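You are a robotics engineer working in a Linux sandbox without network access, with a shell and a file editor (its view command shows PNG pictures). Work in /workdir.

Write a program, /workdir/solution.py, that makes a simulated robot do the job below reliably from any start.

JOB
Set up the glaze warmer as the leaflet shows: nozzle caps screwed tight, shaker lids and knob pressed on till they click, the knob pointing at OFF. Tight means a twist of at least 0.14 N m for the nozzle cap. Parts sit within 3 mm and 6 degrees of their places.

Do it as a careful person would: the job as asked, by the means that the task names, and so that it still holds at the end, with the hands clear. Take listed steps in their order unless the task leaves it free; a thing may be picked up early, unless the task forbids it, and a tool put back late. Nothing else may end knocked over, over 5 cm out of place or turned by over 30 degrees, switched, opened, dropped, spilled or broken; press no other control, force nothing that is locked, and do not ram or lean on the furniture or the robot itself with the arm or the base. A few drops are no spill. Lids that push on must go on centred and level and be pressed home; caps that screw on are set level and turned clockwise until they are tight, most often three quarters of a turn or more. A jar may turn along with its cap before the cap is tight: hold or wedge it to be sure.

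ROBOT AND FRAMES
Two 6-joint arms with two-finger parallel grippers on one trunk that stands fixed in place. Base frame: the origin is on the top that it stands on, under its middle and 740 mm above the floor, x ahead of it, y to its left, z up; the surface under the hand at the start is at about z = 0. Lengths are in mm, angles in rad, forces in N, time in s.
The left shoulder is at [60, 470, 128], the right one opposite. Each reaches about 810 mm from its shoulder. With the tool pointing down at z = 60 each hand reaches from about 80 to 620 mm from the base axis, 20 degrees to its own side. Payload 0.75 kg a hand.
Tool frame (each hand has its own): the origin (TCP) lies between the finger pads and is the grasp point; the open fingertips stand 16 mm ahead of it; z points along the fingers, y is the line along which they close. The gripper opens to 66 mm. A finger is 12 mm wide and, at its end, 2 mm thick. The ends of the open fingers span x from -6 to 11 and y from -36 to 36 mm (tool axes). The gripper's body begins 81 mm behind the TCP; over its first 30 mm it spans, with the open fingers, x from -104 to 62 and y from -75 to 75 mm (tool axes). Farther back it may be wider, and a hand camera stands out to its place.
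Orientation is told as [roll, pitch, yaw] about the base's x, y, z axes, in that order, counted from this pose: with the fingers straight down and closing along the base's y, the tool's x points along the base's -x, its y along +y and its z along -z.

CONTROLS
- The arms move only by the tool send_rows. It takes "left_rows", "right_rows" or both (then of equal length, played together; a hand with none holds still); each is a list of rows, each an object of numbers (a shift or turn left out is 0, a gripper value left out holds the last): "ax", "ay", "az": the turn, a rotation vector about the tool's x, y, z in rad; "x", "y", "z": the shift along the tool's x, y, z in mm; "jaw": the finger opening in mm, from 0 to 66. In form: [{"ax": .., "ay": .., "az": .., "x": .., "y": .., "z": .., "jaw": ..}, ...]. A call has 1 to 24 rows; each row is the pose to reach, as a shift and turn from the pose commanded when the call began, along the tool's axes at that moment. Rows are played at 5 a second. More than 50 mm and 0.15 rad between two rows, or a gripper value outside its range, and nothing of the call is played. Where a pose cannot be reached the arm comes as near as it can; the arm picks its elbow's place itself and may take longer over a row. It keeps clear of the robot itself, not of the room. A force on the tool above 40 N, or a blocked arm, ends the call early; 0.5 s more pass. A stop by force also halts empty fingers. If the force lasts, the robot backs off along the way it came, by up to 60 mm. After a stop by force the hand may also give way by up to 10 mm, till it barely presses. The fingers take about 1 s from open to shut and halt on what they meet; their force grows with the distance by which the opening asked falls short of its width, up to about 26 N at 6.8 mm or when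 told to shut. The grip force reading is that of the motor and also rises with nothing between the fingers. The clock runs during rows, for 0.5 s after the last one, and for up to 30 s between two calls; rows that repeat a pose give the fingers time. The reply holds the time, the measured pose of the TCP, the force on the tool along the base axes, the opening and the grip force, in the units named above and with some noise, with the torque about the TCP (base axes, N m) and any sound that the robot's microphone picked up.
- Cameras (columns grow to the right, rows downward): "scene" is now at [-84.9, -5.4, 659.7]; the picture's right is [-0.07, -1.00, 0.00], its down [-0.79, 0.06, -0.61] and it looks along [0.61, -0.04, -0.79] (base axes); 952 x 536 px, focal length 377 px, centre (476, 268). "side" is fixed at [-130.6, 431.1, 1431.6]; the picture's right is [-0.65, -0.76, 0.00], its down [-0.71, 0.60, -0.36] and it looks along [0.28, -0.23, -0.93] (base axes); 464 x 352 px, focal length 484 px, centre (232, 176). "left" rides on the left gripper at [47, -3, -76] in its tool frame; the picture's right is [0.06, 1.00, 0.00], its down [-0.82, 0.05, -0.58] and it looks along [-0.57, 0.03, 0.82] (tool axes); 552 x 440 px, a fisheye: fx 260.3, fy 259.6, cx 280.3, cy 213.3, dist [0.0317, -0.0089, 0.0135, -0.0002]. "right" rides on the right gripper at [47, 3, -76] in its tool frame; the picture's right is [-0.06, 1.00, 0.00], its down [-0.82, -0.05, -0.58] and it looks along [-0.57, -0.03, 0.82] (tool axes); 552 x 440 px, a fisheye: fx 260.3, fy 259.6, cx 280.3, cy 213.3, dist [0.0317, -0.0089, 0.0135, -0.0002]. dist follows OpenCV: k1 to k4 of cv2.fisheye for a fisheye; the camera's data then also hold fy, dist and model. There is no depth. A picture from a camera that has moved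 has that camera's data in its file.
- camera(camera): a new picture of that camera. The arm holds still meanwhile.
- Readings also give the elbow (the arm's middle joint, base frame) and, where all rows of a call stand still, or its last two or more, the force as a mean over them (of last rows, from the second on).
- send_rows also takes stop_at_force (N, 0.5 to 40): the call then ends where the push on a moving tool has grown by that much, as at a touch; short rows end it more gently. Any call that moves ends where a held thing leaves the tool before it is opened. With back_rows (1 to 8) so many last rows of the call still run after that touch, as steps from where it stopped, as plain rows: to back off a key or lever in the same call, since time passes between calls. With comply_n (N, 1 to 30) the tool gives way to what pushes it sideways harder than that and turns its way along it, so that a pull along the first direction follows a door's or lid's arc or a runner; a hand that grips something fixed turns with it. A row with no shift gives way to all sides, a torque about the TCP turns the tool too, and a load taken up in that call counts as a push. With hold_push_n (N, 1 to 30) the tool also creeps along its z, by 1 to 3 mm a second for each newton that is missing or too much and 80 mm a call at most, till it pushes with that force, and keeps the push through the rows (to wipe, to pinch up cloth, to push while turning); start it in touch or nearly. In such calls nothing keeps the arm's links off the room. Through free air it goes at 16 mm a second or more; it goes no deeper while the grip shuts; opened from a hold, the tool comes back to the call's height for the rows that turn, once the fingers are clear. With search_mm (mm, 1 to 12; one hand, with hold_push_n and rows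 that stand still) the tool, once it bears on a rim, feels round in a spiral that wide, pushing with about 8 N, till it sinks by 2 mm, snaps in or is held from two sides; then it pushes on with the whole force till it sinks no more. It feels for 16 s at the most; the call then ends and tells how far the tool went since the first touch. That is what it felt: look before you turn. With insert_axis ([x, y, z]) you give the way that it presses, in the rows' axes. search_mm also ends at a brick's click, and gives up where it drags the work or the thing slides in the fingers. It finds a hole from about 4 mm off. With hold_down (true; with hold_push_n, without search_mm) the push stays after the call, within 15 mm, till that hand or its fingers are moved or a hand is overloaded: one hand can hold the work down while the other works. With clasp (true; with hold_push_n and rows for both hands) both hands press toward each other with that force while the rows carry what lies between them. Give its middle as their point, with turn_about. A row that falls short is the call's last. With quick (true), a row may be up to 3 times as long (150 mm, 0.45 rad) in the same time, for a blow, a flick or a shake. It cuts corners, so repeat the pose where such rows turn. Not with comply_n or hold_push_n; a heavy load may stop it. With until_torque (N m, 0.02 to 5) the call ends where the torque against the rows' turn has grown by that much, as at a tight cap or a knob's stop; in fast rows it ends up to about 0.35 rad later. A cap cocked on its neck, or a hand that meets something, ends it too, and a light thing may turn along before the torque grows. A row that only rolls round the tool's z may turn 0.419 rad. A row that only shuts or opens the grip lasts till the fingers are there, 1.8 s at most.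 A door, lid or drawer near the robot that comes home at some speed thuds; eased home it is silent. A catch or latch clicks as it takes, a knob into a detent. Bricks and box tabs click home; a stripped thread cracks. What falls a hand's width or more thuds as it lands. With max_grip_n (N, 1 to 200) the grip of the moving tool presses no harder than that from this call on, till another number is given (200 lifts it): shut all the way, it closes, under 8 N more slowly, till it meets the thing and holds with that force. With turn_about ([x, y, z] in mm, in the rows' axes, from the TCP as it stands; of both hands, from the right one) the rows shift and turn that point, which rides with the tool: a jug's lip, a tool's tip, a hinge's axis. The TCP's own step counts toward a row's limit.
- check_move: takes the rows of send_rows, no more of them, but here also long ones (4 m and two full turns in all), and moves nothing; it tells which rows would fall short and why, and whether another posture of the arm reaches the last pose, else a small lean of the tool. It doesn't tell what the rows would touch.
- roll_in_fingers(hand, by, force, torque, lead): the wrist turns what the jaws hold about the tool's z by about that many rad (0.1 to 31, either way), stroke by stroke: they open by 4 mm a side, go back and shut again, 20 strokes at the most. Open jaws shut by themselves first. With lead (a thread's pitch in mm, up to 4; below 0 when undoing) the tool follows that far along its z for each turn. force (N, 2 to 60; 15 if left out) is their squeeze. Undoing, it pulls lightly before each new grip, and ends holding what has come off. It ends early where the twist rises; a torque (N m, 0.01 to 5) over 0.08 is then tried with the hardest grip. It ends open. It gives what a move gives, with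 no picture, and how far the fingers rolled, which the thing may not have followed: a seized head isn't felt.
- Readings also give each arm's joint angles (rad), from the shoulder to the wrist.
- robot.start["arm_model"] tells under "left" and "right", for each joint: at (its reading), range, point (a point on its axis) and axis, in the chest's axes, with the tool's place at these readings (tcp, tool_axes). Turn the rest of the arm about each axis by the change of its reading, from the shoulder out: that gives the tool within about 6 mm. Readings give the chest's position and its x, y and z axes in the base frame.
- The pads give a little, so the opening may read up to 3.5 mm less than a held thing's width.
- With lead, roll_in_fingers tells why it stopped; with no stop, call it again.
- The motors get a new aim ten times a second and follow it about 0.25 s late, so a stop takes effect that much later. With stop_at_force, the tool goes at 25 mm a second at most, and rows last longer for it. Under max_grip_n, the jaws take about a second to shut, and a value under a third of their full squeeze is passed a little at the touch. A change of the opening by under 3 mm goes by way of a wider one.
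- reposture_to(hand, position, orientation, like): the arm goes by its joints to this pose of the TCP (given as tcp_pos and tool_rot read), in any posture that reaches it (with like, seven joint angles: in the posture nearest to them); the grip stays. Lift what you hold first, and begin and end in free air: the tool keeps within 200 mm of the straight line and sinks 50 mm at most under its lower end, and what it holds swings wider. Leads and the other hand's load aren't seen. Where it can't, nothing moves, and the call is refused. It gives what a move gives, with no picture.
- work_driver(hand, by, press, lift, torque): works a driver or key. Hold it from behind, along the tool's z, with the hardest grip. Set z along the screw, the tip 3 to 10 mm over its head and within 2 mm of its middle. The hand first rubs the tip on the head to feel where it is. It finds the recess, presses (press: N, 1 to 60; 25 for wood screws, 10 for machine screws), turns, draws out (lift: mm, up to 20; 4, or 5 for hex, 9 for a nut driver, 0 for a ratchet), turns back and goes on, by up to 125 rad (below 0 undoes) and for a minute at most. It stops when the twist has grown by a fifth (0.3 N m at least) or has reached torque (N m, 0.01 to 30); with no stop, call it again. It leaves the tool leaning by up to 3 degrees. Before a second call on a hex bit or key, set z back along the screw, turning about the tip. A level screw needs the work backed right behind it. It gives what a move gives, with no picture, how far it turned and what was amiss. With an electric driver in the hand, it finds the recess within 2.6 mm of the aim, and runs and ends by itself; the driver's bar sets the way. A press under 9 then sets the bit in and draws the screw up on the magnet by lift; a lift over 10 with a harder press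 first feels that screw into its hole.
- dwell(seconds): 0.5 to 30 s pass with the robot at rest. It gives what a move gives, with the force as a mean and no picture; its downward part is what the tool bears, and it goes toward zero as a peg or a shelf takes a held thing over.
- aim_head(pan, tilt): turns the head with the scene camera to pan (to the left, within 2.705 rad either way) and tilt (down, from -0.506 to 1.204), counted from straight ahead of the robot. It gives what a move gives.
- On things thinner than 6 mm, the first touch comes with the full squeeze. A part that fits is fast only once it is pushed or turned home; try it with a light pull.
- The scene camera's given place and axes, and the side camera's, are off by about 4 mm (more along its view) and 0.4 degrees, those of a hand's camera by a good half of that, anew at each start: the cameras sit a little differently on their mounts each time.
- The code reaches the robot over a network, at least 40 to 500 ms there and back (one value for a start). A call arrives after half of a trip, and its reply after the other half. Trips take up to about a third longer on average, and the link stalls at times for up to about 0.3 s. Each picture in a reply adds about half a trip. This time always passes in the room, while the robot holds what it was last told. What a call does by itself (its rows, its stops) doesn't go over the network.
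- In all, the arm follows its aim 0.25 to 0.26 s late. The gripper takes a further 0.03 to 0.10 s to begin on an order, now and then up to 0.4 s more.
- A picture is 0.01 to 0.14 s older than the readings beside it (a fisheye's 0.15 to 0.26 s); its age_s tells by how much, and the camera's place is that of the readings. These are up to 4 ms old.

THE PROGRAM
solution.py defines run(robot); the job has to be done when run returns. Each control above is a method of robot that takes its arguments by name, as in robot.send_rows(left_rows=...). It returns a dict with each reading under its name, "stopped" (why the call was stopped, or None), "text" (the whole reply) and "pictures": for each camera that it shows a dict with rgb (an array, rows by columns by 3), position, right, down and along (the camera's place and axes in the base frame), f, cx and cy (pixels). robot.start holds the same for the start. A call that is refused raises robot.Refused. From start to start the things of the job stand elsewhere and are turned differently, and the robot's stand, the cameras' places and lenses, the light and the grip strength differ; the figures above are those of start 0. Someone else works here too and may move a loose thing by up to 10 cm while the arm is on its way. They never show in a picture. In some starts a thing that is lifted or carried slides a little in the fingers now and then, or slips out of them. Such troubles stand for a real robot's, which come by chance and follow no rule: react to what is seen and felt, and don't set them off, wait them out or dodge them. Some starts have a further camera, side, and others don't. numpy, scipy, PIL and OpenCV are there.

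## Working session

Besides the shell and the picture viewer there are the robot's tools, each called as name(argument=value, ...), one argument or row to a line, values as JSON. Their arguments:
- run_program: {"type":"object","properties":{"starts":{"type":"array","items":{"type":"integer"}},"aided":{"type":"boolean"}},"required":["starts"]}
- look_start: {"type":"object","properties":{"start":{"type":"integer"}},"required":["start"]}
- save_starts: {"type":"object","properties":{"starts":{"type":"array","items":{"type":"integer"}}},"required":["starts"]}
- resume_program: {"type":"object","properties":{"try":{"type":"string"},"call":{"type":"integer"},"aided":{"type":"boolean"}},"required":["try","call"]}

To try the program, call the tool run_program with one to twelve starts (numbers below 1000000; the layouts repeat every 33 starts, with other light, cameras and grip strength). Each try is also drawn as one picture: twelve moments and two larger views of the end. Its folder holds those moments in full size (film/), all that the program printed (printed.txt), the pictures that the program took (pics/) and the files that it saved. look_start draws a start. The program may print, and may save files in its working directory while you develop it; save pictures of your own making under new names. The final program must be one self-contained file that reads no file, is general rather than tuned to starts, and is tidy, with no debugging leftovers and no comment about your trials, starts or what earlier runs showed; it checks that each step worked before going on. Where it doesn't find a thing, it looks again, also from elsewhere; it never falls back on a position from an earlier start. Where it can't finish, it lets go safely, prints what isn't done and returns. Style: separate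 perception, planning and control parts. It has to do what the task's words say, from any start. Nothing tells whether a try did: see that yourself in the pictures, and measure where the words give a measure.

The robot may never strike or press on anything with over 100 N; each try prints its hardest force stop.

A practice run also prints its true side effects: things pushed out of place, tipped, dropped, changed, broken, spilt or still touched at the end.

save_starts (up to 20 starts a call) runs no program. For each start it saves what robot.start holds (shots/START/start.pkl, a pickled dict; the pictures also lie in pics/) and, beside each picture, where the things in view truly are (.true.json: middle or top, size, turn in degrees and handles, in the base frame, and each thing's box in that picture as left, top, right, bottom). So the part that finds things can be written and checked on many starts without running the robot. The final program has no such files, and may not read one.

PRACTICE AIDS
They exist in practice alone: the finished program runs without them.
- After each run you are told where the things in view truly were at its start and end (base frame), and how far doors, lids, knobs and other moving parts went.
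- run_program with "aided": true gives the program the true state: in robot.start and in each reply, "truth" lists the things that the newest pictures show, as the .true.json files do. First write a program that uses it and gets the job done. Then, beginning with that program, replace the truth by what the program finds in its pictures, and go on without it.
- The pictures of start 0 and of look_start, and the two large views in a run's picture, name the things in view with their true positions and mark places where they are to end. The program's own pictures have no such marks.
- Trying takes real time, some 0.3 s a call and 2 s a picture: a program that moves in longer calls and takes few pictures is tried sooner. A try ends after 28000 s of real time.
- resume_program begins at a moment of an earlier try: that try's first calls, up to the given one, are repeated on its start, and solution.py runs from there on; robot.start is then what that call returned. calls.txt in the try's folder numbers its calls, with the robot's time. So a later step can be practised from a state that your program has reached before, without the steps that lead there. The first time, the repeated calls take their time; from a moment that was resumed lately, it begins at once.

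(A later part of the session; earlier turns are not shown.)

```bash
cd /workdir && sed -n 100,140p runs/028_start291/notes.txt | cut -c1-230; grep -n "class Hand" -A45 src/d_world.py; cat dev/ed.py
```

```text
51 148 PLAN strawberry bottle left [510.0 520.0   0.0] cost 9.9 lean 30 60 [346.0 517.8  20.9]
51 148  route left gap 25.0 z 80 83 top 88
53 158   mv l 27 dq [   66.0   829.9  -941.5   -49.2   975.5 -3068.2] miss [ 0.1 -2.2  5.6  1.2 -6.7 -6.9] lead [ -1.2   3.4 -17.4  -1.2   1.1  -4.3] ++--+- free F16
54 158    look l [-0.3 -0.4  0.8 -2.4  2.7 -1.5] sd [0.1 0.2 0.1 1.0 0.3 0.4] warmnan stra0.65 well0.79 
54 158    pic 18 strawberry bottle true [ 41.0 487.0  21.0] tilt 90 yaw 178.0 est-true [33.2 -1.0 -0.1] tilt 90.1
55 161   mv l 6 dq [  -2.8   14.6  189.9  -10.5 -193.4   10.9] miss [ -1.3  -1.1   7.1   6.2 -11.3  -0.7] lead [-5.5  3.9 -3.8 -7.2 -1.9 -3.3] 0++--+ free F6
56 161    look l [ 0.2  0.5 -0.2  2.0 -0.3 -0.6] sd [0.1 0.1 0.1 0.8 0.3 0.2] warm0.88 stra0.66 well0.87 
56 161    pic 19 strawberry bottle true [ 41.0 487.0  21.0] tilt 90 yaw 178.0 est-true [33.7 -1.1 -0.1] tilt 90.1
56 161   steer [ 0.0 -0.2 -0.2 -0.5  0.7  1.9]
57 163   mv l 5 dq [-0.8 -7.1  2.7 -2.4  1.1 -3.3] miss [-3.0 -5.4  3.6  6.2 -8.7 -3.0] lead [-4.2  8.9 -4.7 -2.5 -1.4 -0.4] -+++-+ free F6
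57 163   steer [ 0.3  0.6 -0.2 -0.8  0.3 -0.2]
58 166  gap 41.3 42.0 0.0
58 166  route left gap -1.0 24.6 20.0 z 27 99 121 97 top 121
60 174   mv l 30 dq [ 398.0  183.2 -315.2 -928.6  103.0 2263.8] miss [  1.0 -21.3  -3.0 -12.4   2.3 -25.1] lead [ -1.6  25.9   0.1   8.0 -10.4  23.2] +++--+ free F18
61 174    load 0.64 [-0.8  0.9  0.1  0.4  0.7 -1.0] 0.65 [-0.8  1.1  0.1  0.5  0.7 -1.1]
61 174    look l [0.0 0.0 0.0 0.0 0.0 0.0] sd [1.3 1.4 1.5 6.4 6.1 6.4] warmnan 
61 174    pic 20 strawberry bottle true [241.0 483.0  59.0] tilt 179 yaw -91.0 est-true [-0.7  5.1 31.9] tilt 0.7
61 174   steer [  0.6  -0.3   0.4  -1.9   0.3 -22.9]
62 177   mv l 5 dq [  3.9  39.0  24.3  -6.2 -23.0  62.8] miss [ -0.1 -32.2  -7.9 -32.8  17.7 -34.2] lead [ -1.4  47.2   7.2  31.6 -27.6  35.8] +++--+ free F32
62 177   steer [ -1.5   0.5   1.1  -4.5  -4.7 -22.0]
63 178   mv l 2 dq [ 0.0  9.0  4.1 -0.2 -6.8 11.3] miss [  0.4  -8.1  -4.3  -1.6   7.5 -10.2] lead [ -1.9  30.5   6.6  33.5 -19.5  14.1] 0++0-+ touch F22
65 182   mv l 5 dq [  95.4    2.8 -104.1   43.5  126.9  -36.1] miss [ 1.5 26.9 -4.9 11.4  0.0  0.8] lead [-3.0 -4.7 -8.8 -6.1 -4.2 -3.6] +0-++- free F18
66 182    look l [ -0.3   0.1   0.9   3.0   0.2 -13.5] sd [0.6 0.2 1.1 3.7 1.5 1.6] warmnan stra0.55 
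67 182    look l [-2.7  0.2 -1.3 -1.2  0.4 -4.9] sd [0.5 0.2 2.3 6.7 2.3 1.4] warmnan stra0.53 AGAIN
67 182    look l [-0.4 -0.0  0.2 -2.8 -8.4 -7.2] sd [ 3.1  3.1  3.6 10.6 11.2 12.2] warmnan AGAIN
67 182    MISSED strawberry bottle lost [514.1 523.2  59.0] focus
67 182    pic 22 strawberry bottle true [242.0 484.0  59.0] tilt 180 yaw -92.0 est-true [0.1 7.0 0.0] tilt 0.0
67 182 PRINT Setback: the strawberry bottle isn't where it was set down.
67 182  route left gap 16.6 z 101 369 top 369
68 190   mv l 18 dq [ -383.7 -1079.9   137.1   925.7    84.8 -2114.6] miss [ 2.9 28.9 -1.4 -5.5  1.2  6.7] lead [ -9.7 -22.6   5.2   8.1  -4.9 -10.2] --+++- free F12
70 192  route left gap 25.0 z 362 186 top 362
71 196   mv l 10 dq [-136.0  377.0  243.1   37.7 -639.5  -23.0] miss [-5.4 24.7 -6.5  4.3  1.6 -3.5] lead [ -3.4  -1.1  11.4   1.5 -14.1  -3.2] -+++-- free F6
72 196    look l [-0.8  0.3  0.1  1.3  2.1  0.0] sd [0.2 0.2 0.3 1.0 0.9 0.9] warmnan wate0.87 
72 196  route left gap 25.0 z 178 369 top 369
73 199   mv l 10 dq [ 138.7 -430.2 -235.8  -36.9  636.7   20.1] miss [ 0.9 20.2 -7.6 -1.8  5.1  5.3] lead [ -3.0 -29.1   0.9  -0.1 -10.3  -1.7] +---++ free F9
73 199 PLAN strawberry bottle left [ 68.3 101.7  21.0] cost 25.5 lean 50 40 [514.5 516.7  56.8]
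73 199  route left gap 18.6 z 366 122 top 366
74 208   mv l 18 dq [  343.2   962.7  -153.2  -783.0  -163.7 -1110.2] miss [-2.2  2.8 10.3  7.4 -9.9 -4.2] lead [ -0.7  -1.2 -12.5  -8.1  -5.4  -0.8] ++---- free F14
75 208    look l [-0.4 -0.1  0.0  0.1  0.7  5.9] sd [0.2 0.2 0.1 0.8 0.8 0.6] warmnan stra0.98 
75 208    pic 25 strawberry bottle true [242.0 484.0  59.0] tilt 180 yaw -92.0 est-true [-0.6  0.8 -1.8] tilt 179.1
76 211   mv l 6 dq [ -94.7   18.6  126.5  -58.2 -163.5   61.7] miss [ 2.4 -6.1  9.8  7.1 -3.5 -2.6] lead [ -8.4   4.0  -2.0 -11.1  -8.6   4.9] -++--+ free F5
83:class Hand:
84-    """An arm as it is read and as it truly stands, and what it holds.  `hold` is the load's pose in
85-    the tool's frame as last seen, `seized` the one in which it was gripped or to which it has slid."""
86-    LINK_RADII = np.repeat([40, 38, 44], [8, 8, 3])
87-
88-    def __init__(self, name, start):
89-        self.name = name
90-        self.chain = Chain(np.add(start["chest position"], start["arm_model"][name]["point"][1]))
91-        self.drift = Drift(self.chain)
92-        self.load, self.hold, self.seized = None, np.eye(4), np.eye(4)
93-        self.read(start)
94-        self.mount = self.told_mount = inverse(self.chain.forward(self.joints)) @ camera_pose(start["pictures"][name])
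95-
96-    def read(self, reply):
97-        """Takes in a reply's readings; the tool's pose sharpens the coarse joint angles."""
98-        roll, pitch, yaw = reply[f"{self.name}_tool_rot"]
99-        reading = pose(about(2, yaw) @ about(1, pitch) @ about(0, roll) @ DOWN, reply[f"{self.name}_tcp_pos"])
100-        joints = np.delete(reply[f"{self.name}_joint angles"], 2)
101-        weights = np.repeat([1 / 0.0004, 1 / 0.12], 3)
102-        rows = self.chain.jacobian(joints) * weights[:, None]
103-        miss = twist_between(self.chain.forward(joints), reading) * weights
104-        self.joints = joints + np.linalg.solve(rows.T @ rows + np.eye(6) / 0.001 ** 2, rows.T @ miss)
105-        self.gap = reply[f"{self.name}_finger_gap"]
106-        self.twist = -reading[:3, 2] @ reply[f"{self.name}_torque"]
107-
108-    def take_hold(self, part, seen):
109-        """Notes that the fingers hold a part at about the pose `seen`; they square it to their pads."""
110-        holds = [nearest_spin(part.kind, inverse(grip.pose), seen) for grip in part.kind.grips]
111-        moves = [twist_between(pose(position=PINCH), seen @ inverse(hold) @ pose(position=PINCH)) for hold in holds]
112-        best = np.argmin(length(moves * np.repeat([60, 1], 3)))
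113-        hold = shifted(turned_about(holds[best], moves[best][1] * Y, PINCH), moves[best][3:] * [1, 0, 1])
114-        self.load, self.hold, self.seized, part.seated = part, hold, hold.copy(), False
115-
116-    def tool_at(self, joints):
117-        return twisted(self.chain.forward(joints), self.drift.at(joints))
118-
119-    @property
120-    def tool(self):
121-        return self.tool_at(self.joints)
122-
123-    def joints_for(self, tools, rounds=3):
124-        """The joint readings at which the tool truly has these poses."""
125-        joints = self.chain.solve(tools)
126-        for _ in range(rounds):
127-            joints = self.chain.solve(twisted(tools, -self.drift.at(np.maximum(joints, self.chain.LOW))))
128-        return joints
import glob
def _f(p): return glob.glob('/workdir/src/'+(p+'m' if p=='b_' else p)+'*.py')[0] if '/' not in p else p
def sub(p,a,b):
    p=_f(p); s=open(p).read()
    if s.count(a)!=1: return print('EDIT FAILED',p,s.count(a),a[:90])
    open(p,'w').write(s.replace(a,b))
def between(p,a,b,new):
    p=_f(p); s=open(p).read()
    if s.count(a)!=1 or b and b not in s[s.index(a)+1:]: open('/tmp/failed_edit.txt','w').write(new); return print('EDIT FAILED (text in /tmp/failed_edit.txt)',p,s.count(a),a[:90])
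    i=s.index(a); j=s.index(b,i+1) if b else len(s); open(p,'w').write(s[:i]+new+s[j:])
```

```bash
cd /workdir && sed -n 30,99p runs/028_start291/notes.txt | cut -c1-200 | grep -v " mv \| route \| steer "; cat src/f_eyes.py
```

```text
24 49 found water insert True [423.5 317.9  55.1] 0 0.71
24 49 found well plate True [317.6 317.3  31.1] 0 0.83
24 49 found chocolate bottle True [193.7 212.7  71.1] 0 0.75
24 49 found strawberry bottle True [ 69.5 331.0  21.1] 90 0.85
24 49 found pandan bottle True [182.5 278.0  71.2] 0 0.76
24 49 found red shaker True [ 215.3 -173.0   42.3] 0 0.86
24 49 found yellow shaker True [ 201.4 -271.3   42.2] 0 0.82
24 49 found blue shaker True [ 226.4 -325.8   42.2] 0 0.69
24 49 found heat knob True [ 451.9 -139.7   22.7] 0 0.81
24 49 found thermometer True [ 141.2 -229.8    9.6] 77 0.78
24 49 found nozzle cap True [ 373.5 -251.0   33.1] 0 0.86
24 49 found shaker lid True [ 295.6 -251.1   20.0] 0 0.89
24 49 found nozzle cap True [ 378.3 -197.9   33.1] 0 0.87
24 49 found shaker lid True [ 295.2 -172.9   20.1] 0 0.87
24 49 found nozzle cap True [ 407.5 -437.2   11.8] 117 0.78
24 49 found shaker lid True [ 325.0 -409.8    8.0] 0 0.78
24 49  cant strawberry bottle 0.42
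24 49  cant strawberry bottle -0.42
24 49 PLAN strawberry bottle left [468.3 561.7  21.0] cost 54.3 lean 38 30 [ 69.5 331.0  21.1]
26 84    look l [-0.4  0.7 -1.0 -1.9  0.0  1.0] sd [0.1 0.1 0.2 0.3 1.1 0.3] warmnan stra0.94 pand0.87 well0.92 wate0.84 
26 84    pic 10 strawberry bottle true [-202.0  299.0   21.0] tilt 90 yaw -169.0 est-true [-0.8  1.3  0.1] tilt 89.8
27 86 TEXT send_rows left hand out of reach, approached as far as the arm can: row 5 (row 5: the arm would meet the robot's body; short by 10.0 mm and 0.0 rad)
28 86    look l [-0.1  0.1 -0.0  1.0  0.5 -0.6] sd [0.1 0.1 0.2 0.4 1.0 0.2] warmnan stra0.91 pand0.98 well0.88 wate0.70 
28 86    pic 11 strawberry bottle true [-202.0  299.0   21.0] tilt 90 yaw -169.0 est-true [0.0 1.2 0.0] tilt 89.8
28 86 PRINT short [-2.2 -1.2  9.8]
28 86 PRINT Setback: a pose was out of reach.
28 86  cant strawberry bottle 0.42
28 86  cant strawberry bottle -0.42
28 86 PLAN strawberry bottle left [468.3 561.7  21.0] cost 55.7 lean 38 30 [ 70.3 331.7  21.0]
31 95    look l [-0.0 -0.0 -0.1  0.1  0.3 -0.1] sd [0.1 0.1 0.1 0.3 0.9 0.2] warm0.88 stra0.94 pand0.84 well0.95 wate0.82 
31 95    pic 12 strawberry bottle true [-202.0  299.0   21.0] tilt 90 yaw -169.0 est-true [-0.6  1.7  0.0] tilt 89.8
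33 98    look l [ 0.0 -0.1  0.0  0.5 -0.2 -0.2] sd [0.1 0.0 0.2 0.4 0.9 0.2] warmnan stra0.14 pand0.98 well0.89 wate0.77 
33 98    look l [ 0.0 -0.0  0.0  0.5  0.0  0.0] sd [0.1 0.1 0.2 0.5 1.1 0.3] warmnan pand0.98 well0.89 wate0.78 
33 98    MISSED strawberry bottle refound [ 62.1 309.5  21.2] focus
33 98    pic 13 strawberry bottle true [-254.0  269.0   21.0] tilt 90 yaw 179.0 est-true [43.8  9.0  0.2] tilt 90.0
33 98 PRINT Setback: the strawberry bottle isn't where it was.
33 98  cant strawberry bottle 0.25
33 98 PLAN strawberry bottle left [291.0 520.0  21.0] cost 21.7 lean 24 20 [ 62.1 309.5  21.2]
36 113    look l [-1.7  1.7 -2.0  5.2  4.4  1.0] sd [0.4 0.5 0.5 2.1 1.7 0.3] warmnan stra0.67 
36 113    pic 14 strawberry bottle true [-254.0  269.0   21.0] tilt 90 yaw 179.0 est-true [36.8  6.8  0.2] tilt 90.0
38 116    look l [ 1.1 -1.5 -0.1 -3.8 -2.7 -1.5] sd [0.4 0.3 0.6 1.3 1.6 0.2] warmnan stra0.76 
38 116    pic 15 strawberry bottle true [-254.0  269.0   21.0] tilt 90 yaw 179.0 est-true [36.3  7.4  0.2] tilt 90.1
41 122  gap 43.6 42.0 4.5
45 138    load 0.67 [-3.7 -0.4 -0.1 -0.1 -1.1 -0.6] 0.68 [-5.0 -0.5 -0.6 -0.0 -0.9 -0.6]
45 138    look l [ 0.6  0.8 -0.4 -0.2 -0.5 -0.3] sd [0.3 0.4 0.2 2.1 0.3 1.1] warm0.95 well0.85 
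45 138    pic 16 strawberry bottle true [ 36.0 487.0  38.0] tilt 89 yaw 74.0 est-true [33.8 -0.6 -1.4] tilt 91.8
51 148    look l [ 0.4 -0.2  0.2 -1.0 -0.5  1.9] sd [0.1 0.2 0.1 1.4 0.3 0.2] warm0.86 stra0.74 well0.83 
51 148    pic 17 strawberry bottle true [ 41.0 487.0  21.0] tilt 90 yaw 178.0 est-true [33.0 -1.1 -0.1] tilt 90.0


# ======================================================================================
# Perception: taking pictures and keeping the world up to date
# ======================================================================================

SEARCH_ORDER = [[INSERT], [PLATE], BOTTLES, SHAKERS, [LID, CAP], [KNOB], [THERMOMETER]]
STANDARDS = (0.68, 0.66, 0.6, 0.55, 0.47)
# How far a load may be from where it was gripped, about the pinch: if it sits firm, and if it slides.
FIRM = spread([0.8 * DEG, 0.7 * DEG, 0.25 * DEG], [0.6, 0.3, 0.6])
SLIDE = spread([2 * DEG, 10 * DEG, 0.5 * DEG], [4, 0.5, 5])


def snug(kind):
    """How far a part may be from the middle of its seat when it sits in it."""
    return spread([0.3 / kind.radius, 0.3 / kind.radius, 2 / kind.radius], [0.8, 0.8, 0.6 if kind.squat else 0.2])


def blot(picture, points, margin):
    """Marks the convex shape round some points as unusable in a picture."""
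    if (((points - picture.eye) @ picture.pose[:3, 2]) > 1).all() or picture.lens is not None:
        mask = np.zeros(picture.valid.shape, np.uint8)
        outline = cv2.convexHull(np.clip(picture.project(points), -3000, 3000).astype(np.int32))
        cv2.fillConvexPoly(mask, outline, 1)
        cv2.polylines(mask, [outline], True, 1, 2 * margin + 1)
        picture.valid &= mask == 0


def blot_arm(picture, hand, own):
    """Marks what an arm hides as unusable; `own` tells that the picture is from its own camera."""
    tool = picture.pose @ inverse(hand.mount) if own else hand.tool
    ahead = own or unit(tool[:3, 3] - picture.eye) @ picture.pose[:3, 2] > 0.2
    for side, piece in itertools.product((-1, 1), FINGER_SOLIDS if ahead else ()):
        points = np.r_[piece.corners, piece.points]
        blot(picture, carry(tool, (points + Y * hand.gap / 2) * [1, side, 1]), 4 if own else 10)
    for box in GRIPPER_BOXES if ahead and not own else ():
        blot(picture, carry(tool, box_points(box, 200)), 10)
    mask = np.zeros(picture.valid.shape, np.uint8)
    mask[GRIPPER_ROW:] = own
    for middle, radius in zip(hand.link_balls(hand.joints)[:12 if own else None], hand.LINK_RADII):
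        if unit(middle - picture.eye) @ picture.pose[:3, 2] > 0.3:
            outline = picture.project(middle + radius * unit(box_points((-1, 1) * 3, 1)))
            cv2.fillConvexPoly(mask, cv2.convexHull(np.clip(outline, -3000, 3000).astype(np.int32)), 1)
    picture.valid &= mask == 0


def calibrate_mount(hand, picture):
    """Finds where a hand's camera truly sits from the dark outlines of the fingers in its picture."""
    shares = np.linspace(0, 1, 8)[:, None, None]
    lines = (FINGER_LINES[:, 0] + shares * (FINGER_LINES[:, 1] - FINGER_LINES[:, 0])).reshape(-1, 3) + Y * hand.gap / 2
    along = np.tile(unit(FINGER_LINES[:, 1] - FINGER_LINES[:, 0]), (len(shares), 1))
    deviations = np.repeat([0.22 * DEG, 2.0], 3)

    def traced(error, shift=0.0):
        tool = picture.pose @ inverse(twisted(hand.told_mount, error * deviations))
        return np.array([picture.project(carry(tool, (lines + shift * along) * [1, side, 1])) for side in (-1, 1)])

    error = np.zeros(6)
    for reach in (18, 10, 5, 3):
        pixels = traced(error)
        outward = unit(traced(error, 0.1) - pixels)[..., ::-1] * [[[1, -1]], [[-1, 1]]]
        steps = np.arange(-reach, reach + 0.1, 0.25)
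        across = pixels[..., None, :] + steps[:, None] * outward[..., None, :]
        grey = sample(picture.contrast[..., 0].copy(), across.reshape(-1, len(steps), 2)) - 30
        rise = ((grey[..., 14:] - grey[..., 8:-6]) * (grey[..., :-14] < 70)).reshape(pixels.shape[:-1] + (-1,))
        edges = pixels + steps[11:-3][rise.argmax(-1)][..., None] * outward
        outward *= (rise.max(-1) > 15)[..., None]
        error = least_squares(lambda guess: np.r_[((traced(guess) - edges) * outward).sum(-1).ravel(), 0.7 * guess],
                              error, loss="soft_l1", f_scale=0.7, max_nfev=15).x
    hand.mount = twisted(hand.told_mount, error * deviations)


class Eyes:
    """Takes pictures and keeps the world in step with them."""

    def __init__(self, call, world):
        self.call, self.world = call, world

    def _take(self, camera):
        return Picture(self.call("camera", camera=camera)["pictures"][camera])

    @staticmethod
    def _in_view(picture, things, share):
        return [thing for thing in things
                if picture.shows(picture.project(carry(thing.pose, thing.kind.outside))).mean() > share]

    def overview(self):
        """A picture from the head, aligned with the warmer; None if the warmer isn't found.  If the
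        warmer has been moved, the parts in it go along and the others have to be sought again."""
        world, picture = self.world, self._take("scene")
        told, before, known = picture.pose, world.warmer.pose, world.warmer.known
        for hand in world.hands:
            blot_arm(picture, hand, own=False)
        if known:
            fit([(picture, world.warmer)], [picture], world.scenery(), (4, 2.5, 1.5, 1))
            if Contour(picture, world.warmer, world.scenery()).support() > 0.5:
                return picture
        picture.pose, picture.doubt = told, CAMERA_DOUBT
        if not find_warmer(world, picture):
            world.warmer.pose, world.warmer.known = before, known
            return None
        for part in world.standing():
            part.pose, part.known = world.warmer.pose @ inverse(before) @ part.pose, part.seated
        return picture

    def confirm(self, hand, part):
        """Whether a part is seen to sit where it has been seated, and not better if it is taken to be
        shifted or to lean.  If it doesn't sit there, it is sought round there."""
        place, part.doubt = part.pose, snug(part.kind)
        picture, scenery = self.look(hand, [part]), self.world.scenery()
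        settled, starts, fits = (part.pose, part.doubt), [part.pose], []
        if part.support < 0.72:
            starts += [turned_about(place, 7 * DEG * axis, part.centre)
                       for axis in about(2, np.arange(6) * np.pi / 3)[:, 0]]
        for start in starts:
            part.pose, part.doubt = start, spread(5 * DEG, 4)
            fit([(picture, part)], [part], scenery, (5, 3, 2, 1.3, 1))
            fits.append((np.nan_to_num(self._support(picture, part, scenery)), part.pose, part.doubt))
        loose, part.pose, part.doubt = max(fits, key=lambda result: result[0])
        miss = twist_between(nearest_spin(part.kind, place, part.pose), part.pose)
        #D note(' confirm', part.kind.name, '%.2f %.2f' % (part.support, loose), twist_between(place, settled[0])/UN, miss/UN)
        leans, astray = length(miss[:3]) > 4 * DEG, length(miss[3:]) > 3.5
        margin = 0.05 if leans and part.kind in BOTTLES else 0.22 if part.kind is THERMOMETER else 0.12
        if part.support < 0.5 or loose > part.support + margin and (leans or astray):
            part.seated, part.known = False, loose > 0.6
            self.search([picture], [part], part.centre, 130)
        else:
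            part.pose, part.doubt = settled
        return part.seated

    def look(self, hand, focus=()):
        """A picture from a hand.  It corrects the hand's pose, its load's, and those of the `focus` things.
        If little is where it should be, a second picture is taken and the hand is trusted less."""
        for leeway in (1, 2.5):
            picture = self._take(hand.name)
            if hand.mount is hand.told_mount:
                calibrate_mount(hand, picture)
            picture.pose = hand.tool @ hand.mount
            for arm in self.world.hands:
                blot_arm(picture, arm, own=arm is hand)
            if hand.load:
                self._follow_load(hand, picture)
            missed = self._follow_hand(hand, picture, focus, leeway)
            if missed is not None:
                break
        for part in self.world.standing():
            if part in missed and not part.seated:
                part.known = False
                self.search([picture], [part], part.centre, 130)
                #D note('   MISSED', part.kind.name, 'refound' if part.known else 'lost', part.centre, 'focus' if part in focus else '')
                part.known |= part not in focus
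            if part in focus and part.kind.folds == 1 and not part.seated:
                self._try_reversed(picture, part)
            if part.seated and part.kind in BERTHS:
                self.world.confine(part)
        return picture

    def _try_reversed(self, picture, part):
        """Turns a nearly symmetric part end for end if it fits the picture better that way."""
        scenery, straight_on = self.world.scenery(), (part.pose, part.doubt)
        support = self._support(picture, part, scenery)
        part.pose, part.doubt = part.pose @ pose(about(2, np.pi)), part.doubt + spread([0, 0, 3 * DEG], [1.5, 1.5, 0])
        fit([(picture, part)], [part], scenery, (3, 2, 1.3, 1))
        #D note('   reversed', part.kind.name, '%.2f %.2f' % (support, self._support(picture, part, scenery)))
        if not self._support(picture, part, scenery) > support + 0.02:
            part.pose, part.doubt = straight_on

    def _follow_load(self, hand, picture):
        """Fits the load where it was gripped; if it fits clearly better elsewhere, it has slid."""
        tool, load, scenery = hand.tool, hand.load, self.world.scenery()
        axes = block_diag(tool[:3, :3], tool[:3, :3])

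        def doubt_at(point, doubt):
            arm = lever(point - carry(tool, PINCH)) @ axes
            return arm @ doubt @ arm.T

        def fitted(start, doubt, blurs):
            load.pose, load.doubt = start, doubt_at(start[:3, 3], doubt)
            fit([(picture, load)], [load], scenery, blurs)
            return Contour(picture, load, scenery).support(), inverse(tool) @ load.pose

        load.pose = expected = tool @ hand.seized
        twist = best_twist(picture, [load], scenery, doubt_at(picture.eye, SLIDE))
        slid = [fitted(start, SLIDE / 3, (4, 2.5, 1.5, 1))
                for start in (expected, picture.pose @ inverse(twisted(picture.pose, twist)) @ expected)]
        load.support, hand.hold = fitted(tool @ hand.seized, FIRM, (2.5, 1.5, 1))
        if load.support < 0.6 and max(support for support, _ in slid) < 0.8:
            swivelled = [turned_about(expected, angle * DEG * tool[:3, 1], carry(tool, PINCH))
                         for angle in (-80, -60, -45, -30, -15, 15, 30, 45, 60, 80)]
            slid += [fitted(start, SLIDE / 2, (7, 4, 2.5, 1.5, 1)) for start in swivelled]
        support, hold = max(slid, key=lambda result: result[0])
        #D note('   load %.2f' % load.support, twist_between(hand.seized, hand.hold)/UN, '%.2f' % support, twist_between(hand.seized, hold)/UN)
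        margin = min(0.05 + 0.25 * length(twist_between(hand.seized, hold)[:3]), 0.13) if support > 0.66 else 0.2
        if support > load.support + margin:
            hand.take_hold(load, hold)
            load.support, hand.hold = support, hold
        load.pose = tool @ hand.hold
        for box in load.kind.bounds:
            points = np.vstack([solid.points for solid in load.solids])
            blot(picture, carry(load.pose, points[box_distance(points, box) < 0.5]), 3)

    def _follow_hand(self, hand, picture, focus, leeway):
        """Fits the camera to the warmer and the nearest parts, and returns those that aren't there.
        Without extra `leeway` for the hand's pose, a poor fit is dropped and None is returned."""
        world, told, scenery = self.world, picture.pose, self.world.scenery()
        before = (hand.drift.at(hand.joints),
                  leeway ** 2 * (2 * hand.drift.doubt(hand.joints) + spread(0.1 * DEG, 0.5 * leeway)))
        arm = lever(picture.eye - hand.tool[:3, 3])
        doubt = arm @ before[1] @ arm.T
        # Little but glare shows of the insert once it sits in the warmer.
        plain = [part for part in world.standing() if part in focus or not (part.seated and part.kind is INSERT)]
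        marks = sorted(self._in_view(picture, plain, 0.15),
                       key=lambda part: (part not in focus, length(part.centre - picture.eye)))[:7]
        creep, nudge = spread(0.1 * DEG, 0.12), spread([0, 0, DEG], [1, 1, 0])
        priors = {part: (part.pose, part.doubt + (creep if part.seated else nudge)) for part in marks}
        # A part that is to be gripped has to show clearly, or nearly as clearly as it did before.
        needed = {part: 0.4 if part.seated or part not in focus else 0.47 if 0.6 < part.support < 0.8 else 0.56
                  for part in marks}
        start = twisted(told, best_twist(picture, [world.warmer, *marks], scenery, doubt + spread(0, 1)))
        while True:
            picture.pose, picture.doubt = start, doubt
            fit([(picture, thing) for thing in (world.warmer, *marks)], [picture, *self._reset(marks, priors)],
                scenery, (3.5, 2, 1.3, 1), means={picture: told})
            for thing in (world.warmer, *marks):
                thing.support = self._support(picture, thing, scenery)
            #D note('   look', hand.name[0], twist_between(told, picture.pose)/UN, 'sd', np.sqrt(np.diag(picture.doubt))/UN, ' '.join(f'{p.kind.name[:4]}{p.support:.2f}' for p in (world.warmer, *marks)), 'AGAIN' if leeway > 1 else '')
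            if leeway == 1 and np.nansum([thing.support - 0.55 for thing in (world.warmer, *marks)]) < 0:
                self._reset(marks, priors)
                return None
            absent = [part for part in marks if part.support < needed[part]]
            if not absent:
                break
            marks = [part for part in marks if part not in self._reset(absent, priors)]
        back = np.linalg.inv(arm)
        after = (twist_between(hand.chain.forward(hand.joints), picture.pose @ inverse(hand.mount)),
                 back @ picture.doubt @ back.T)
        if not world.warmer.support < 0.4:
            hand.drift.learn(hand.joints, before, after)
        return [part for part in (*self._in_view(picture, priors, 0.6), *focus) if part not in marks]

    @staticmethod
    def _reset(parts, priors):
        for part in parts:
            part.pose, part.doubt = priors[part]
        return parts

    @staticmethod
    def _support(picture, thing, scenery):
        """The share of a thing's contour that lies on edges; NaN if too little of it is in view."""
        contour = Contour(picture, thing, scenery)
        return contour.support(1.5) if contour.extent.sum() > (400 if thing.kind is WARMER else 60) else np.nan

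    def search(self, pictures, parts, near=(0, 0, 0), within=np.inf):
        """Looks for missing parts in pictures: the large and plain ones first, and ever less strictly."""
        world = self.world
        bodies = world.scenery() + [Body([TABLE_TOP], world.warmer.pose)]
        search = Search(world, [Evidence(picture, bodies) for picture in pictures])
        for standard, group in itertools.product(STANDARDS, SEARCH_ORDER):
            search.find([part for part in parts if part.kind in group], standard, near, within)
```

```bash
cd /workdir && cat src/e_search.py
```

```text
# ======================================================================================
# Perception: finding things in pictures
# ======================================================================================

RANDOM = np.random.default_rng(1)
SEARCH_AREA = lattice(np.arange(-60, 760, 4), np.arange(-800, 800, 4), [0])


def edge_directions(picture, *blurs):
    """Per pixel, how clearly an edge runs there, as a vector at twice the angle of its normal."""
    image = cv2.GaussianBlur(picture.contrast, (0, 0), 0.7)
    across, down = (cv2.Sobel(image, -1, *order) / (8 * image[..., :1]) for order in ((1, 0), (0, 1)))
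    a, b, c = ((first * second).sum(2) for first, second in ((across, across), (across, down), (down, down)))
    energy = a + c
    strength = picture.valid / (0.5 * energy + cv2.GaussianBlur(energy, (0, 0), 2.5) + (0.5 * EDGE_SLOPE) ** 2)
    sharp = np.dstack([(a - c) * strength, 2 * b * strength])
    return [cv2.GaussianBlur(sharp, (0, 0), blur) * np.float32(np.hypot(blur, 1.2) / 2) for blur in blurs]


def doubled(normals):
    """Unit vectors at twice the angle."""
    across, down = normals[..., 0], normals[..., 1]
    return np.stack([across ** 2 - down ** 2, 2 * across * down], axis=-1)


def best_twist(picture, bodies, scenery, doubt):
    """The twist of a camera, within `doubt`, after which the bodies' contours best run along edges."""
    contours = [Contour(picture, body, scenery, 150 if body.kind is WARMER else 20 + 100 // len(bodies))
                for body in bodies]
    contours = [contour for contour in contours if len(contour)]
    if not contours:
        return np.zeros(6)
    points = np.vstack([carry(contour.body.pose, contour.points) for contour in contours]) - picture.eye
    weights = np.concatenate([contour.extent for contour in contours])
    wanted = doubled(np.vstack([contour.normals for contour in contours])) * weights[:, None] / (weights.sum() + 100)
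    directions, root = edge_directions(picture, 2.5)[0], np.linalg.cholesky(doubt)
    draws = 1.3 * RANDOM.normal(size=(1000, 6)) * RANDOM.choice([0.4, 1], (1000, 1))
    for width in (0.35, 0.2, 0.1, 0):
        twists = draws @ root.T
        moved = np.float32(points - twists[:, None, 3:]) @ np.float32(turn(twists[:, :3]) @ picture.pose[:3, :3])
        scores = (sample(directions, picture.image_of(moved)) * wanted).sum((1, 2)) - 0.001 * (draws ** 2).sum(1)
        draws = np.repeat(draws[np.argsort(-scores)[:15]], 15, axis=0) + width * RANDOM.normal(size=(225, 6))
    return root @ draws[0]


class Aspects:
    """How a kind of thing looks from all round: sample points of its skin and of its contours."""
    HEIGHTS, ANGLES = np.linspace(-0.995, 0.995, 200), 2.399963 * np.arange(200)
    DIRECTIONS = np.c_[np.sqrt(1 - HEIGHTS ** 2) * np.cos(ANGLES), np.sqrt(1 - HEIGHTS ** 2) * np.sin(ANGLES), HEIGHTS]

    def __init__(self, kind):
        self.kind, self.body = kind, Body(kind.solids, np.eye(4))
        shape = len(self.DIRECTIONS), int(30 + kind.radius * 0.6)
        self.skin, self.edges, self.tangents = np.zeros((3, *shape, 3), np.float32)
        self.materials, self.areas = np.zeros(shape, int), np.zeros(shape[0])

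    def toward(self, eyes):
        """The numbers of the aspects that are seen from these places in the thing's frame."""
        numbers = ((eyes - self.kind.centre) @ self.DIRECTIONS.T).argmax(1)
        for number in np.unique(numbers[self.areas[numbers] == 0]):
            self._draw(number)
        return numbers

    def _draw(self, number):
        kind, direction, count = self.kind, self.DIRECTIONS[number], self.skin.shape[1]
        eye = kind.centre + direction * (200 + kind.radius * 1.5)
        screen = kind.radius * (2 * (np.outer(np.arange(12 * count), [0.754878, 0.569840]) % 1) - 1)
        rays = unit(kind.centre + screen @ turn(swing(Z, direction))[:, :2].T - eye)
        points, spans = self.body.outline(eye)
        sight = unit(points - eye)
        aside = unit(cross(sight, spans))
        beside = unit(np.r_[points + aside, points - aside] - eye)
        depth, materials = cast([self.body], eye, np.r_[rays, sight, beside])
        hits = np.flatnonzero(materials[:len(rays)] >= 0)
        chosen = np.resize(hits, count)
        self.skin[number], self.materials[number] = eye + rays[chosen] * depth[chosen, None], materials[chosen]
        self.areas[number] = 4 * kind.radius ** 2 * len(hits) / len(rays)
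        _, left, right = materials[len(rays):].reshape(3, -1)
        shown = depth[len(rays):len(rays) + len(points)] > length(points - eye) - 1.5
        extent = np.cumsum(shown * length(cross(sight, spans)) * np.where(left == right, 0.3, 1))
        chosen = np.searchsorted(extent, (np.arange(count) + 0.5) * extent[-1] / count)
        self.edges[number], self.tangents[number] = points[chosen], unit(spans[chosen])


aspects_of = functools.cache(Aspects)


class Evidence:
    """What a picture shows beyond the bodies that are accounted for."""

    def __init__(self, picture, bodies, elsewhere=UNKNOWN):
        self.picture = picture
        columns, rows = (np.arange(0.5, size, 2) for size in picture.size)
        self.rays = picture.rays(lattice(rows, columns)[:, ::-1])
        self.depth = np.full((len(rows), len(columns)), np.inf)
        self.materials = np.full(self.depth.shape, elsewhere)
        self.directions = edge_directions(picture, 3.5, 2, 1)
        self.account_for(bodies)

    def account_for(self, bodies):
        depth, materials = (image.reshape(self.depth.shape) for image in cast(bodies, self.picture.eye, self.rays))
        nearer = depth < self.depth
        self.depth[nearer], self.materials[nearer] = depth[nearer], materials[nearer]
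        self.expected = np.full(self.picture.valid.shape, -9, np.float32)
        for material in np.unique(self.materials):
            zone = cv2.resize(cv2.dilate(np.uint8(self.materials == material), disc(1)), tuple(self.picture.size)) > 0
            self.expected[zone] = np.maximum(self.expected[zone], PALETTE.log[self.picture.colours[zone], material])

    def odds(self, material):
        """Per pixel, the log odds that it shows this material instead of what is expected."""
        return np.clip(PALETTE.log[self.picture.colours, material] - self.expected, -3, 3) * self.picture.valid

    def heat(self, material, places):
        """The log odds for a material round each place, and whether the place is in view."""
        _, row, column, seen = self._spots(carry(inverse(self.picture.pose), places).astype(np.float32))
        return np.array([seen * cv2.blur(np.maximum(self.odds(material), -1), (5, 5))[row, column], seen])

    def weigh(self, kind, poses, sharpness):
        """For each pose: the weight of what is in view of the thing, and times that weight the mean
        log odds of its colours and the mean strength of its edges."""
        picture, aspects, result = self.picture, aspects_of(kind), np.zeros((3, len(poses)))
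        middles = picture.project(carry(poses, kind.centre))
        near = np.flatnonzero(np.all((middles > -kind.radius) & (middles < picture.size + kind.radius), axis=1))
        if not len(near):
            return result
        local = (inverse(picture.pose) @ poses[near]).astype(np.float32)
        numbers = aspects.toward(-np.einsum("nij,ni->nj", local[:, :3, :3], local[:, :3, 3]))
        points = carry(local, aspects.skin[numbers])
        _, row, column, seen = self._spots(points)
        odds = PALETTE.log[picture.colours[row, column], aspects.materials[numbers]] - self.expected[row, column]
        size = aspects.areas[numbers] * picture.focal[0] / np.maximum(length(points[:, 0]), 100)
        result[:2, near] = size * seen.mean(1), size * (seen * np.clip(odds, -3, 3)).mean(1)
        pixels, _, _, seen = self._spots(carry(local, aspects.edges[numbers]))
        along = unit(picture.image_of(carry(local, aspects.edges[numbers] + aspects.tangents[numbers])) - pixels)
        strength = -(sample(self.directions[sharpness], pixels) * doubled(along)).sum(-1)
        result[2, near] = result[0, near] * (seen * np.maximum(strength, -0.1)).sum(1) / (seen.sum(1) + 2)
        return result

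    def overflow(self, contour):
        """The share of a silhouette beyond which the thing's colour goes on, unaccounted for."""
        piece, side = np.nonzero(contour.materials < 0)
        beyond = contour.pixels[piece] + contour.normals[piece] * (9 * side - 4.5)[:, None]
        odds = PALETTE.log[nearest(self.picture.colours, beyond), contour.body.kind.colour] \
            - nearest(self.expected, beyond)
        return np.sum((odds > 1.5) & self.picture.shows(beyond)) / (len(piece) + 1)

    def _spots(self, points):
        """Where points of the camera's frame show, and whether they are in plain view."""
        picture = self.picture
        pixels = picture.image_of(points)
        column, row = (np.clip(pixels[..., k] + 0.5, 0, picture.size[k] - 1).astype(int) for k in range(2))
        inside = (column > 0) & (row > 0) & (column < picture.size[0] - 1) & (row < picture.size[1] - 1)
        in_front = length(points) < self.depth[row // 2, column // 2] + 5
        return pixels, row, column, inside & picture.valid[row, column] & in_front


@dataclass(eq=False)
class Sighting:
    """A thing as it may lie: how much of the pictures it explains, how well its colours suit on
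    average, and the share of its contours that lie on edges."""
    thing: Thing
    score: float
    suits: float
    support: float

    @property
    def merit(self):
        return self.score * self.support ** 3

    def reaches(self, standard):
        """Less is asked of the insert, whose edges get lost in its glare."""
        needed = max(standard - 0.18, 0.4) if self.thing.kind is INSERT else standard
        return self.suits > 0 and self.support + 0.08 * min(self.suits - 2, 0) > needed


class Search:
    """Finds things in a set of pictures by trying poses and comparing colours, then edges."""

    def __init__(self, world, views):
        self.world, self.views = world, views

    def _scores(self, kind, poses, sharpness=2):
        weight, colours, edges = sum(view.weigh(kind, poses, sharpness) for view in self.views)
        outlined = 0.05 + np.maximum(edges, 0) / (weight + 50)
        return np.maximum(colours + 0.3 * weight, 0) * outlined ** (1 + sharpness / 2)

    def _likely_places(self, kind, count, near, within):
        """Places above the table at which the pictures agree on the kind's colour, unaccounted for."""
        from_leaflet = carry(inverse(self.world.leaflet.pose), SEARCH_AREA)
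        under_leaflet = footprint_distance(from_leaflet, (0, 500, -211, 211, 0, 0, 0)) < 0
        places = SEARCH_AREA[(length((SEARCH_AREA - near)[:, :2]) < within) & ~under_leaflet]
        heights = {round(self.world.lowered(kind, pose(rest, -1e4 * X))[2] @ np.r_[kind.centre, 1], -1)
                   for rest in self.world.rests(kind)}
        places = np.vstack([places + (self.world.ground(places) + height)[:, None] * Z for height in heights])
        heat, weight = sum(view.heat(kind.colour, places) for view in self.views)
        weights = np.maximum(heat / (weight + 0.7) - 0.15, 0) ** 2
        if not weights.any():
            return places[:0]
        cells = np.unique(places[:, :2] // (2 * kind.radius) @ [1, 1000], return_inverse=True)[1]
        weights = weights / (np.bincount(cells, weights)[cells] + 3) ** 0.7
        return places[RANDOM.choice(len(places), count, p=weights / weights.sum())] + RANDOM.normal(size=(count, 3)) * 2

    def _scattered(self, kind, places):
        """Random resting poses with some part of the thing at each place; on a step, most lean downhill."""
        rests = RANDOM.choice(self.world.rests(kind), len(places))
        rotations = about(2, RANDOM.uniform(-np.pi, np.pi, len(places))) @ rests
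        anchors = (RANDOM.choice(kind.outside, len(places)) - kind.centre) * RANDOM.random((len(places), 1))
        middles = places - np.einsum("nij,nj->ni", rotations, anchors)
        points = carry(pose(rotations), kind.outside[:32] - kind.centre)
        ground = self.world.ground(points + middles[:, None])
        uphill = unit(np.einsum("ni,nij->nj", ground - ground.mean(1, keepdims=True), points) * [1, 1, 0])
        angles = np.maximum(RANDOM.uniform(-0.4, 1, (len(places), 1)), 0) * 17 / kind.radius
        rotations = turn(cross(uphill, Z) * angles) @ rotations
        return self.world.lowered(kind, pose(rotations, middles - rotations @ kind.centre))

    def _jittered(self, kind, poses, width):
        widths = width * RANDOM.choice([0.4, 1, 2.5], (len(poses), 1))
        turns = RANDOM.normal(size=(len(poses), 3)) * widths * min(0.5, 15 / kind.radius)
        turns[RANDOM.random(len(poses)) < 0.6, :2] = 0
        turns[RANDOM.random(len(poses)) < 0.1] = np.pi * Z
        rotations = turn(turns) @ poses[:, :3, :3]
        middles = carry(poses, kind.centre) + RANDOM.normal(size=turns.shape) * widths * (2.5 + 0.07 * kind.radius)
        return self.world.lowered(kind, pose(rotations, middles - rotations @ kind.centre))

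    def _climb(self, kind, crowds):
        """The best pose near each crowd of poses, with its score."""
        for sharpness, width, keep in ((0, 1, 10), (0, 0.8, 8), (1, 0.5, 6), (1, 0.3, 4), (2, 0.15, 3), (2, 0, 1)):
            scores = self._scores(kind, crowds.reshape(-1, 4, 4), sharpness).reshape(crowds.shape[:2])
            best = crowds[np.arange(len(crowds))[:, None], np.argsort(-scores, axis=1)[:, :keep]]
            young = np.repeat(best, 14, axis=1)
            young = self._jittered(kind, young.reshape(-1, 4, 4), width).reshape(young.shape)
            crowds = np.concatenate([best, young], 1)
        return crowds[:, 0], scores.max(1)

    def sightings(self, kind, count, near, within):
        """The likeliest poses of such a thing at up to `count` places."""
        places = self._likely_places(kind, 3000 if within > 200 else 1500, near, within)
        if not len(places):
            return []
        poses = self._scattered(kind, places)
        middles, scores, crowds = carry(poses, kind.centre), self._scores(kind, poses, 0), []
        least = 0.1 * scores.max()
        while len(crowds) < count * (len(self.world.rests(kind)) + 1) and scores.max() > least:
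            first = scores.argmax()
            close = np.flatnonzero((length(middles - middles[first]) < min(1.2 * kind.radius, 45))
                                   & (poses[:, 2, :3] @ poses[first, 2, :3] > 0.8))
            best = poses[np.resize(close[np.argsort(-scores[close])], 12)]
            crowds.append(np.r_[best, self._jittered(kind, np.repeat(best, 10, axis=0), 1)])
            scores[close] = 0
        if not crowds:
            return []
        poses, scores = self._climb(kind, np.array(crowds))
        return [self.examine(kind, poses[k]) for k in np.argsort(-scores)[:count] if scores[k] > 0.15 * scores.max()]

    def examine(self, kind, place):
        """Fits a thing to the edges from about this pose on, both lying flat and propped up."""
        flat, propped = Thing(kind, self.world.nearest_rest(kind, place)), Thing(kind, place)
        propped.doubt = spread(12 * DEG, 8)
        self._fit(propped, (3, 2, 1.2), [(propped, self._touching)])
        rest = self.world.nearest_rest(kind, propped.pose)
        flat.pose = max(flat.pose, rest, key=lambda choice: self._scores(kind, choice[None], 1)[0])
        flat.doubt = spread([0.1 * DEG, 0.1 * DEG, 12 * DEG], [8, 8, 0.15])
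        self._fit(flat, (3, 2, 1.2))
        flat, propped = self.rate(flat), self.rate(propped)
        slant = length(twist_between(rest, propped.thing.pose)[:3])
        on_step = np.ptp(self.world.ground(carry(propped.thing.pose, kind.outside))) > 0
        propped.support -= (0.02 if on_step else 0.06 + 0.2 * slant) + 0.5 * max(slant - 0.75, 0)
        return propped if propped.support > flat.support else flat

    def _touching(self, thing):
        points = carry(thing.pose, thing.kind.outside)
        gaps = points[:, 2] - self.world.ground(points)
        return np.r_[cross(points[gaps.argmin()] - thing.pose[:3, 3], Z), Z] / 1.5, gaps.min() / 1.5

    def _views_of(self, thing):
        points = carry(thing.pose, thing.kind.outside)
        return [view for view in self.views if view.picture.shows(view.picture.project(points)).mean() > 0.25]

    def _fit(self, thing, blurs, ties=()):
        fit([(view.picture, thing) for view in self._views_of(thing)], [thing], self.world.scenery(), blurs, ties)

    def rate(self, thing):
        total, weight = 0.0, 10.0
        for view in self._views_of(thing):
            contour = Contour(view.picture, thing, self.world.scenery())
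            if len(contour):
                total += contour.extent.sum() * (contour.support() - 0.5 * view.overflow(contour))
                weight += contour.extent.sum()
        return self.rescored(Sighting(thing, 0, 0, total / weight))

    def rescored(self, sighting):
        thing = sighting.thing
        weight, score, _ = sum(view.weigh(thing.kind, thing.pose[None], 2)[:, 0] for view in self.views)
        return Sighting(thing, score, score / (weight + 20), sighting.support)

    def is_free(self, thing):
        """Whether no known thing takes up the same room."""
        return all(box_distance(carry(inverse(a.pose) @ b.pose, b.kind.outside), box).min() > -6
                   for other in self.world.standing() if not other.seated
                   for a, b in ((thing, other), (other, thing)) for box in a.kind.bounds)

    def find(self, parts, standard, near, within):
        """Gives missing parts the poses that explain the pictures best, the clearest first."""
        waiting = [part for part in parts if not part.known]
        kinds = [part.kind for part in waiting]
        rivals = [sighting for kind in dict.fromkeys(kinds)
                  for sighting in self.sightings(kind, kinds.count(kind) + 3, near, within)]
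        while True:
            rivals = [rival for rival in rivals
                      if rival.reaches(standard) and rival.thing.kind in kinds and self.is_free(rival.thing)]
            if not rivals:
                return
            best = max(rivals, key=lambda rival: rival.merit)
            part = waiting.pop(kinds.index(best.thing.kind))
            kinds.remove(part.kind)
            part.pose, part.known, part.support = best.thing.pose, True, best.support
            part.doubt = 2 * best.thing.doubt + spread([0, 0, 1 * DEG], [1, 1, 0])
            for view in self.views:
                view.account_for([part])
            rivals = [self.rescored(rival) for rival in rivals if rival is not best]


def find_warmer(world, picture):
    """Finds the warmer with its board, and the leaflet, in a picture of the scene."""
    view = Evidence(picture, [world.robot], TABLE)
    wood = np.flatnonzero((view.odds(WOOD)[::2, ::2].ravel() > 2) & (view.rays[:, 2] < -0.5))
    if len(wood) < 500:
        return False
    middle = np.median(picture.eye - view.rays[wood] * picture.eye[2] / view.rays[wood, 2:], axis=0)
    draws = np.r_[middle[0] - 50, middle[1], 0] + RANDOM.normal(size=(1500, 3)) * [40, 90, 0.15]
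    for width in (1, 0.5, 0.25, 0.12, 0):
        poses = pose(about(2, draws[:, 2]), draws * [1, 1, 0])
        best = np.argsort(-view.weigh(WARMER, poses, 0)[1])[:10]
        draws = np.repeat(draws[best], 20, axis=0) + width * RANDOM.normal(size=(200, 3)) * [12, 12, 0.03]
    warmer = world.warmer
    warmer.pose, warmer.doubt = poses[best[0]], spread([1e-4, 1e-4, 0.015], [10, 10, 0.01])
    arm = lever(picture.eye - warmer.pose[:3, 3])
    twist = best_twist(picture, [warmer], [], arm @ warmer.doubt @ arm.T)
    warmer.pose = picture.pose @ inverse(twisted(picture.pose, twist)) @ warmer.pose
    fit([(picture, warmer)], [picture, warmer], [], (4, 3, 2, 1.4, 1))
    warmer.pose = pose(about(2, heading(warmer.pose[:3, 0])), warmer.pose[:3, 3] * [1, 1, 0])
    warmer.doubt = spread(1e-4, 1e-2)
    warmer.known = Contour(picture, warmer).support() > 0.3
    if warmer.known:
        find_leaflet(world, picture)
    return warmer.known


def find_leaflet(world, picture):
    leaflet, directions = world.leaflet, edge_directions(picture, 2)[0]
    leaflet.pose, leaflet.known = world.warmer.pose @ LEAFLET_POSE, True
    contour = Contour(picture, leaflet, [world.warmer], 100)
    poses = twisted(leaflet.pose, RANDOM.normal(size=(4000, 6)) * [0, 0, 0.03, 10, 30, 0])
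    scores = sample(directions, picture.project(carry(poses, contour.points))) * doubled(contour.normals)
    leaflet.pose, leaflet.doubt = poses[scores.sum((1, 2)).argmax()], spread([1e-4, 1e-4, 0.02], [6, 6, 0.01])
    fit([(picture, leaflet)], [leaflet], [world.warmer], (3, 2, 1.2))
```

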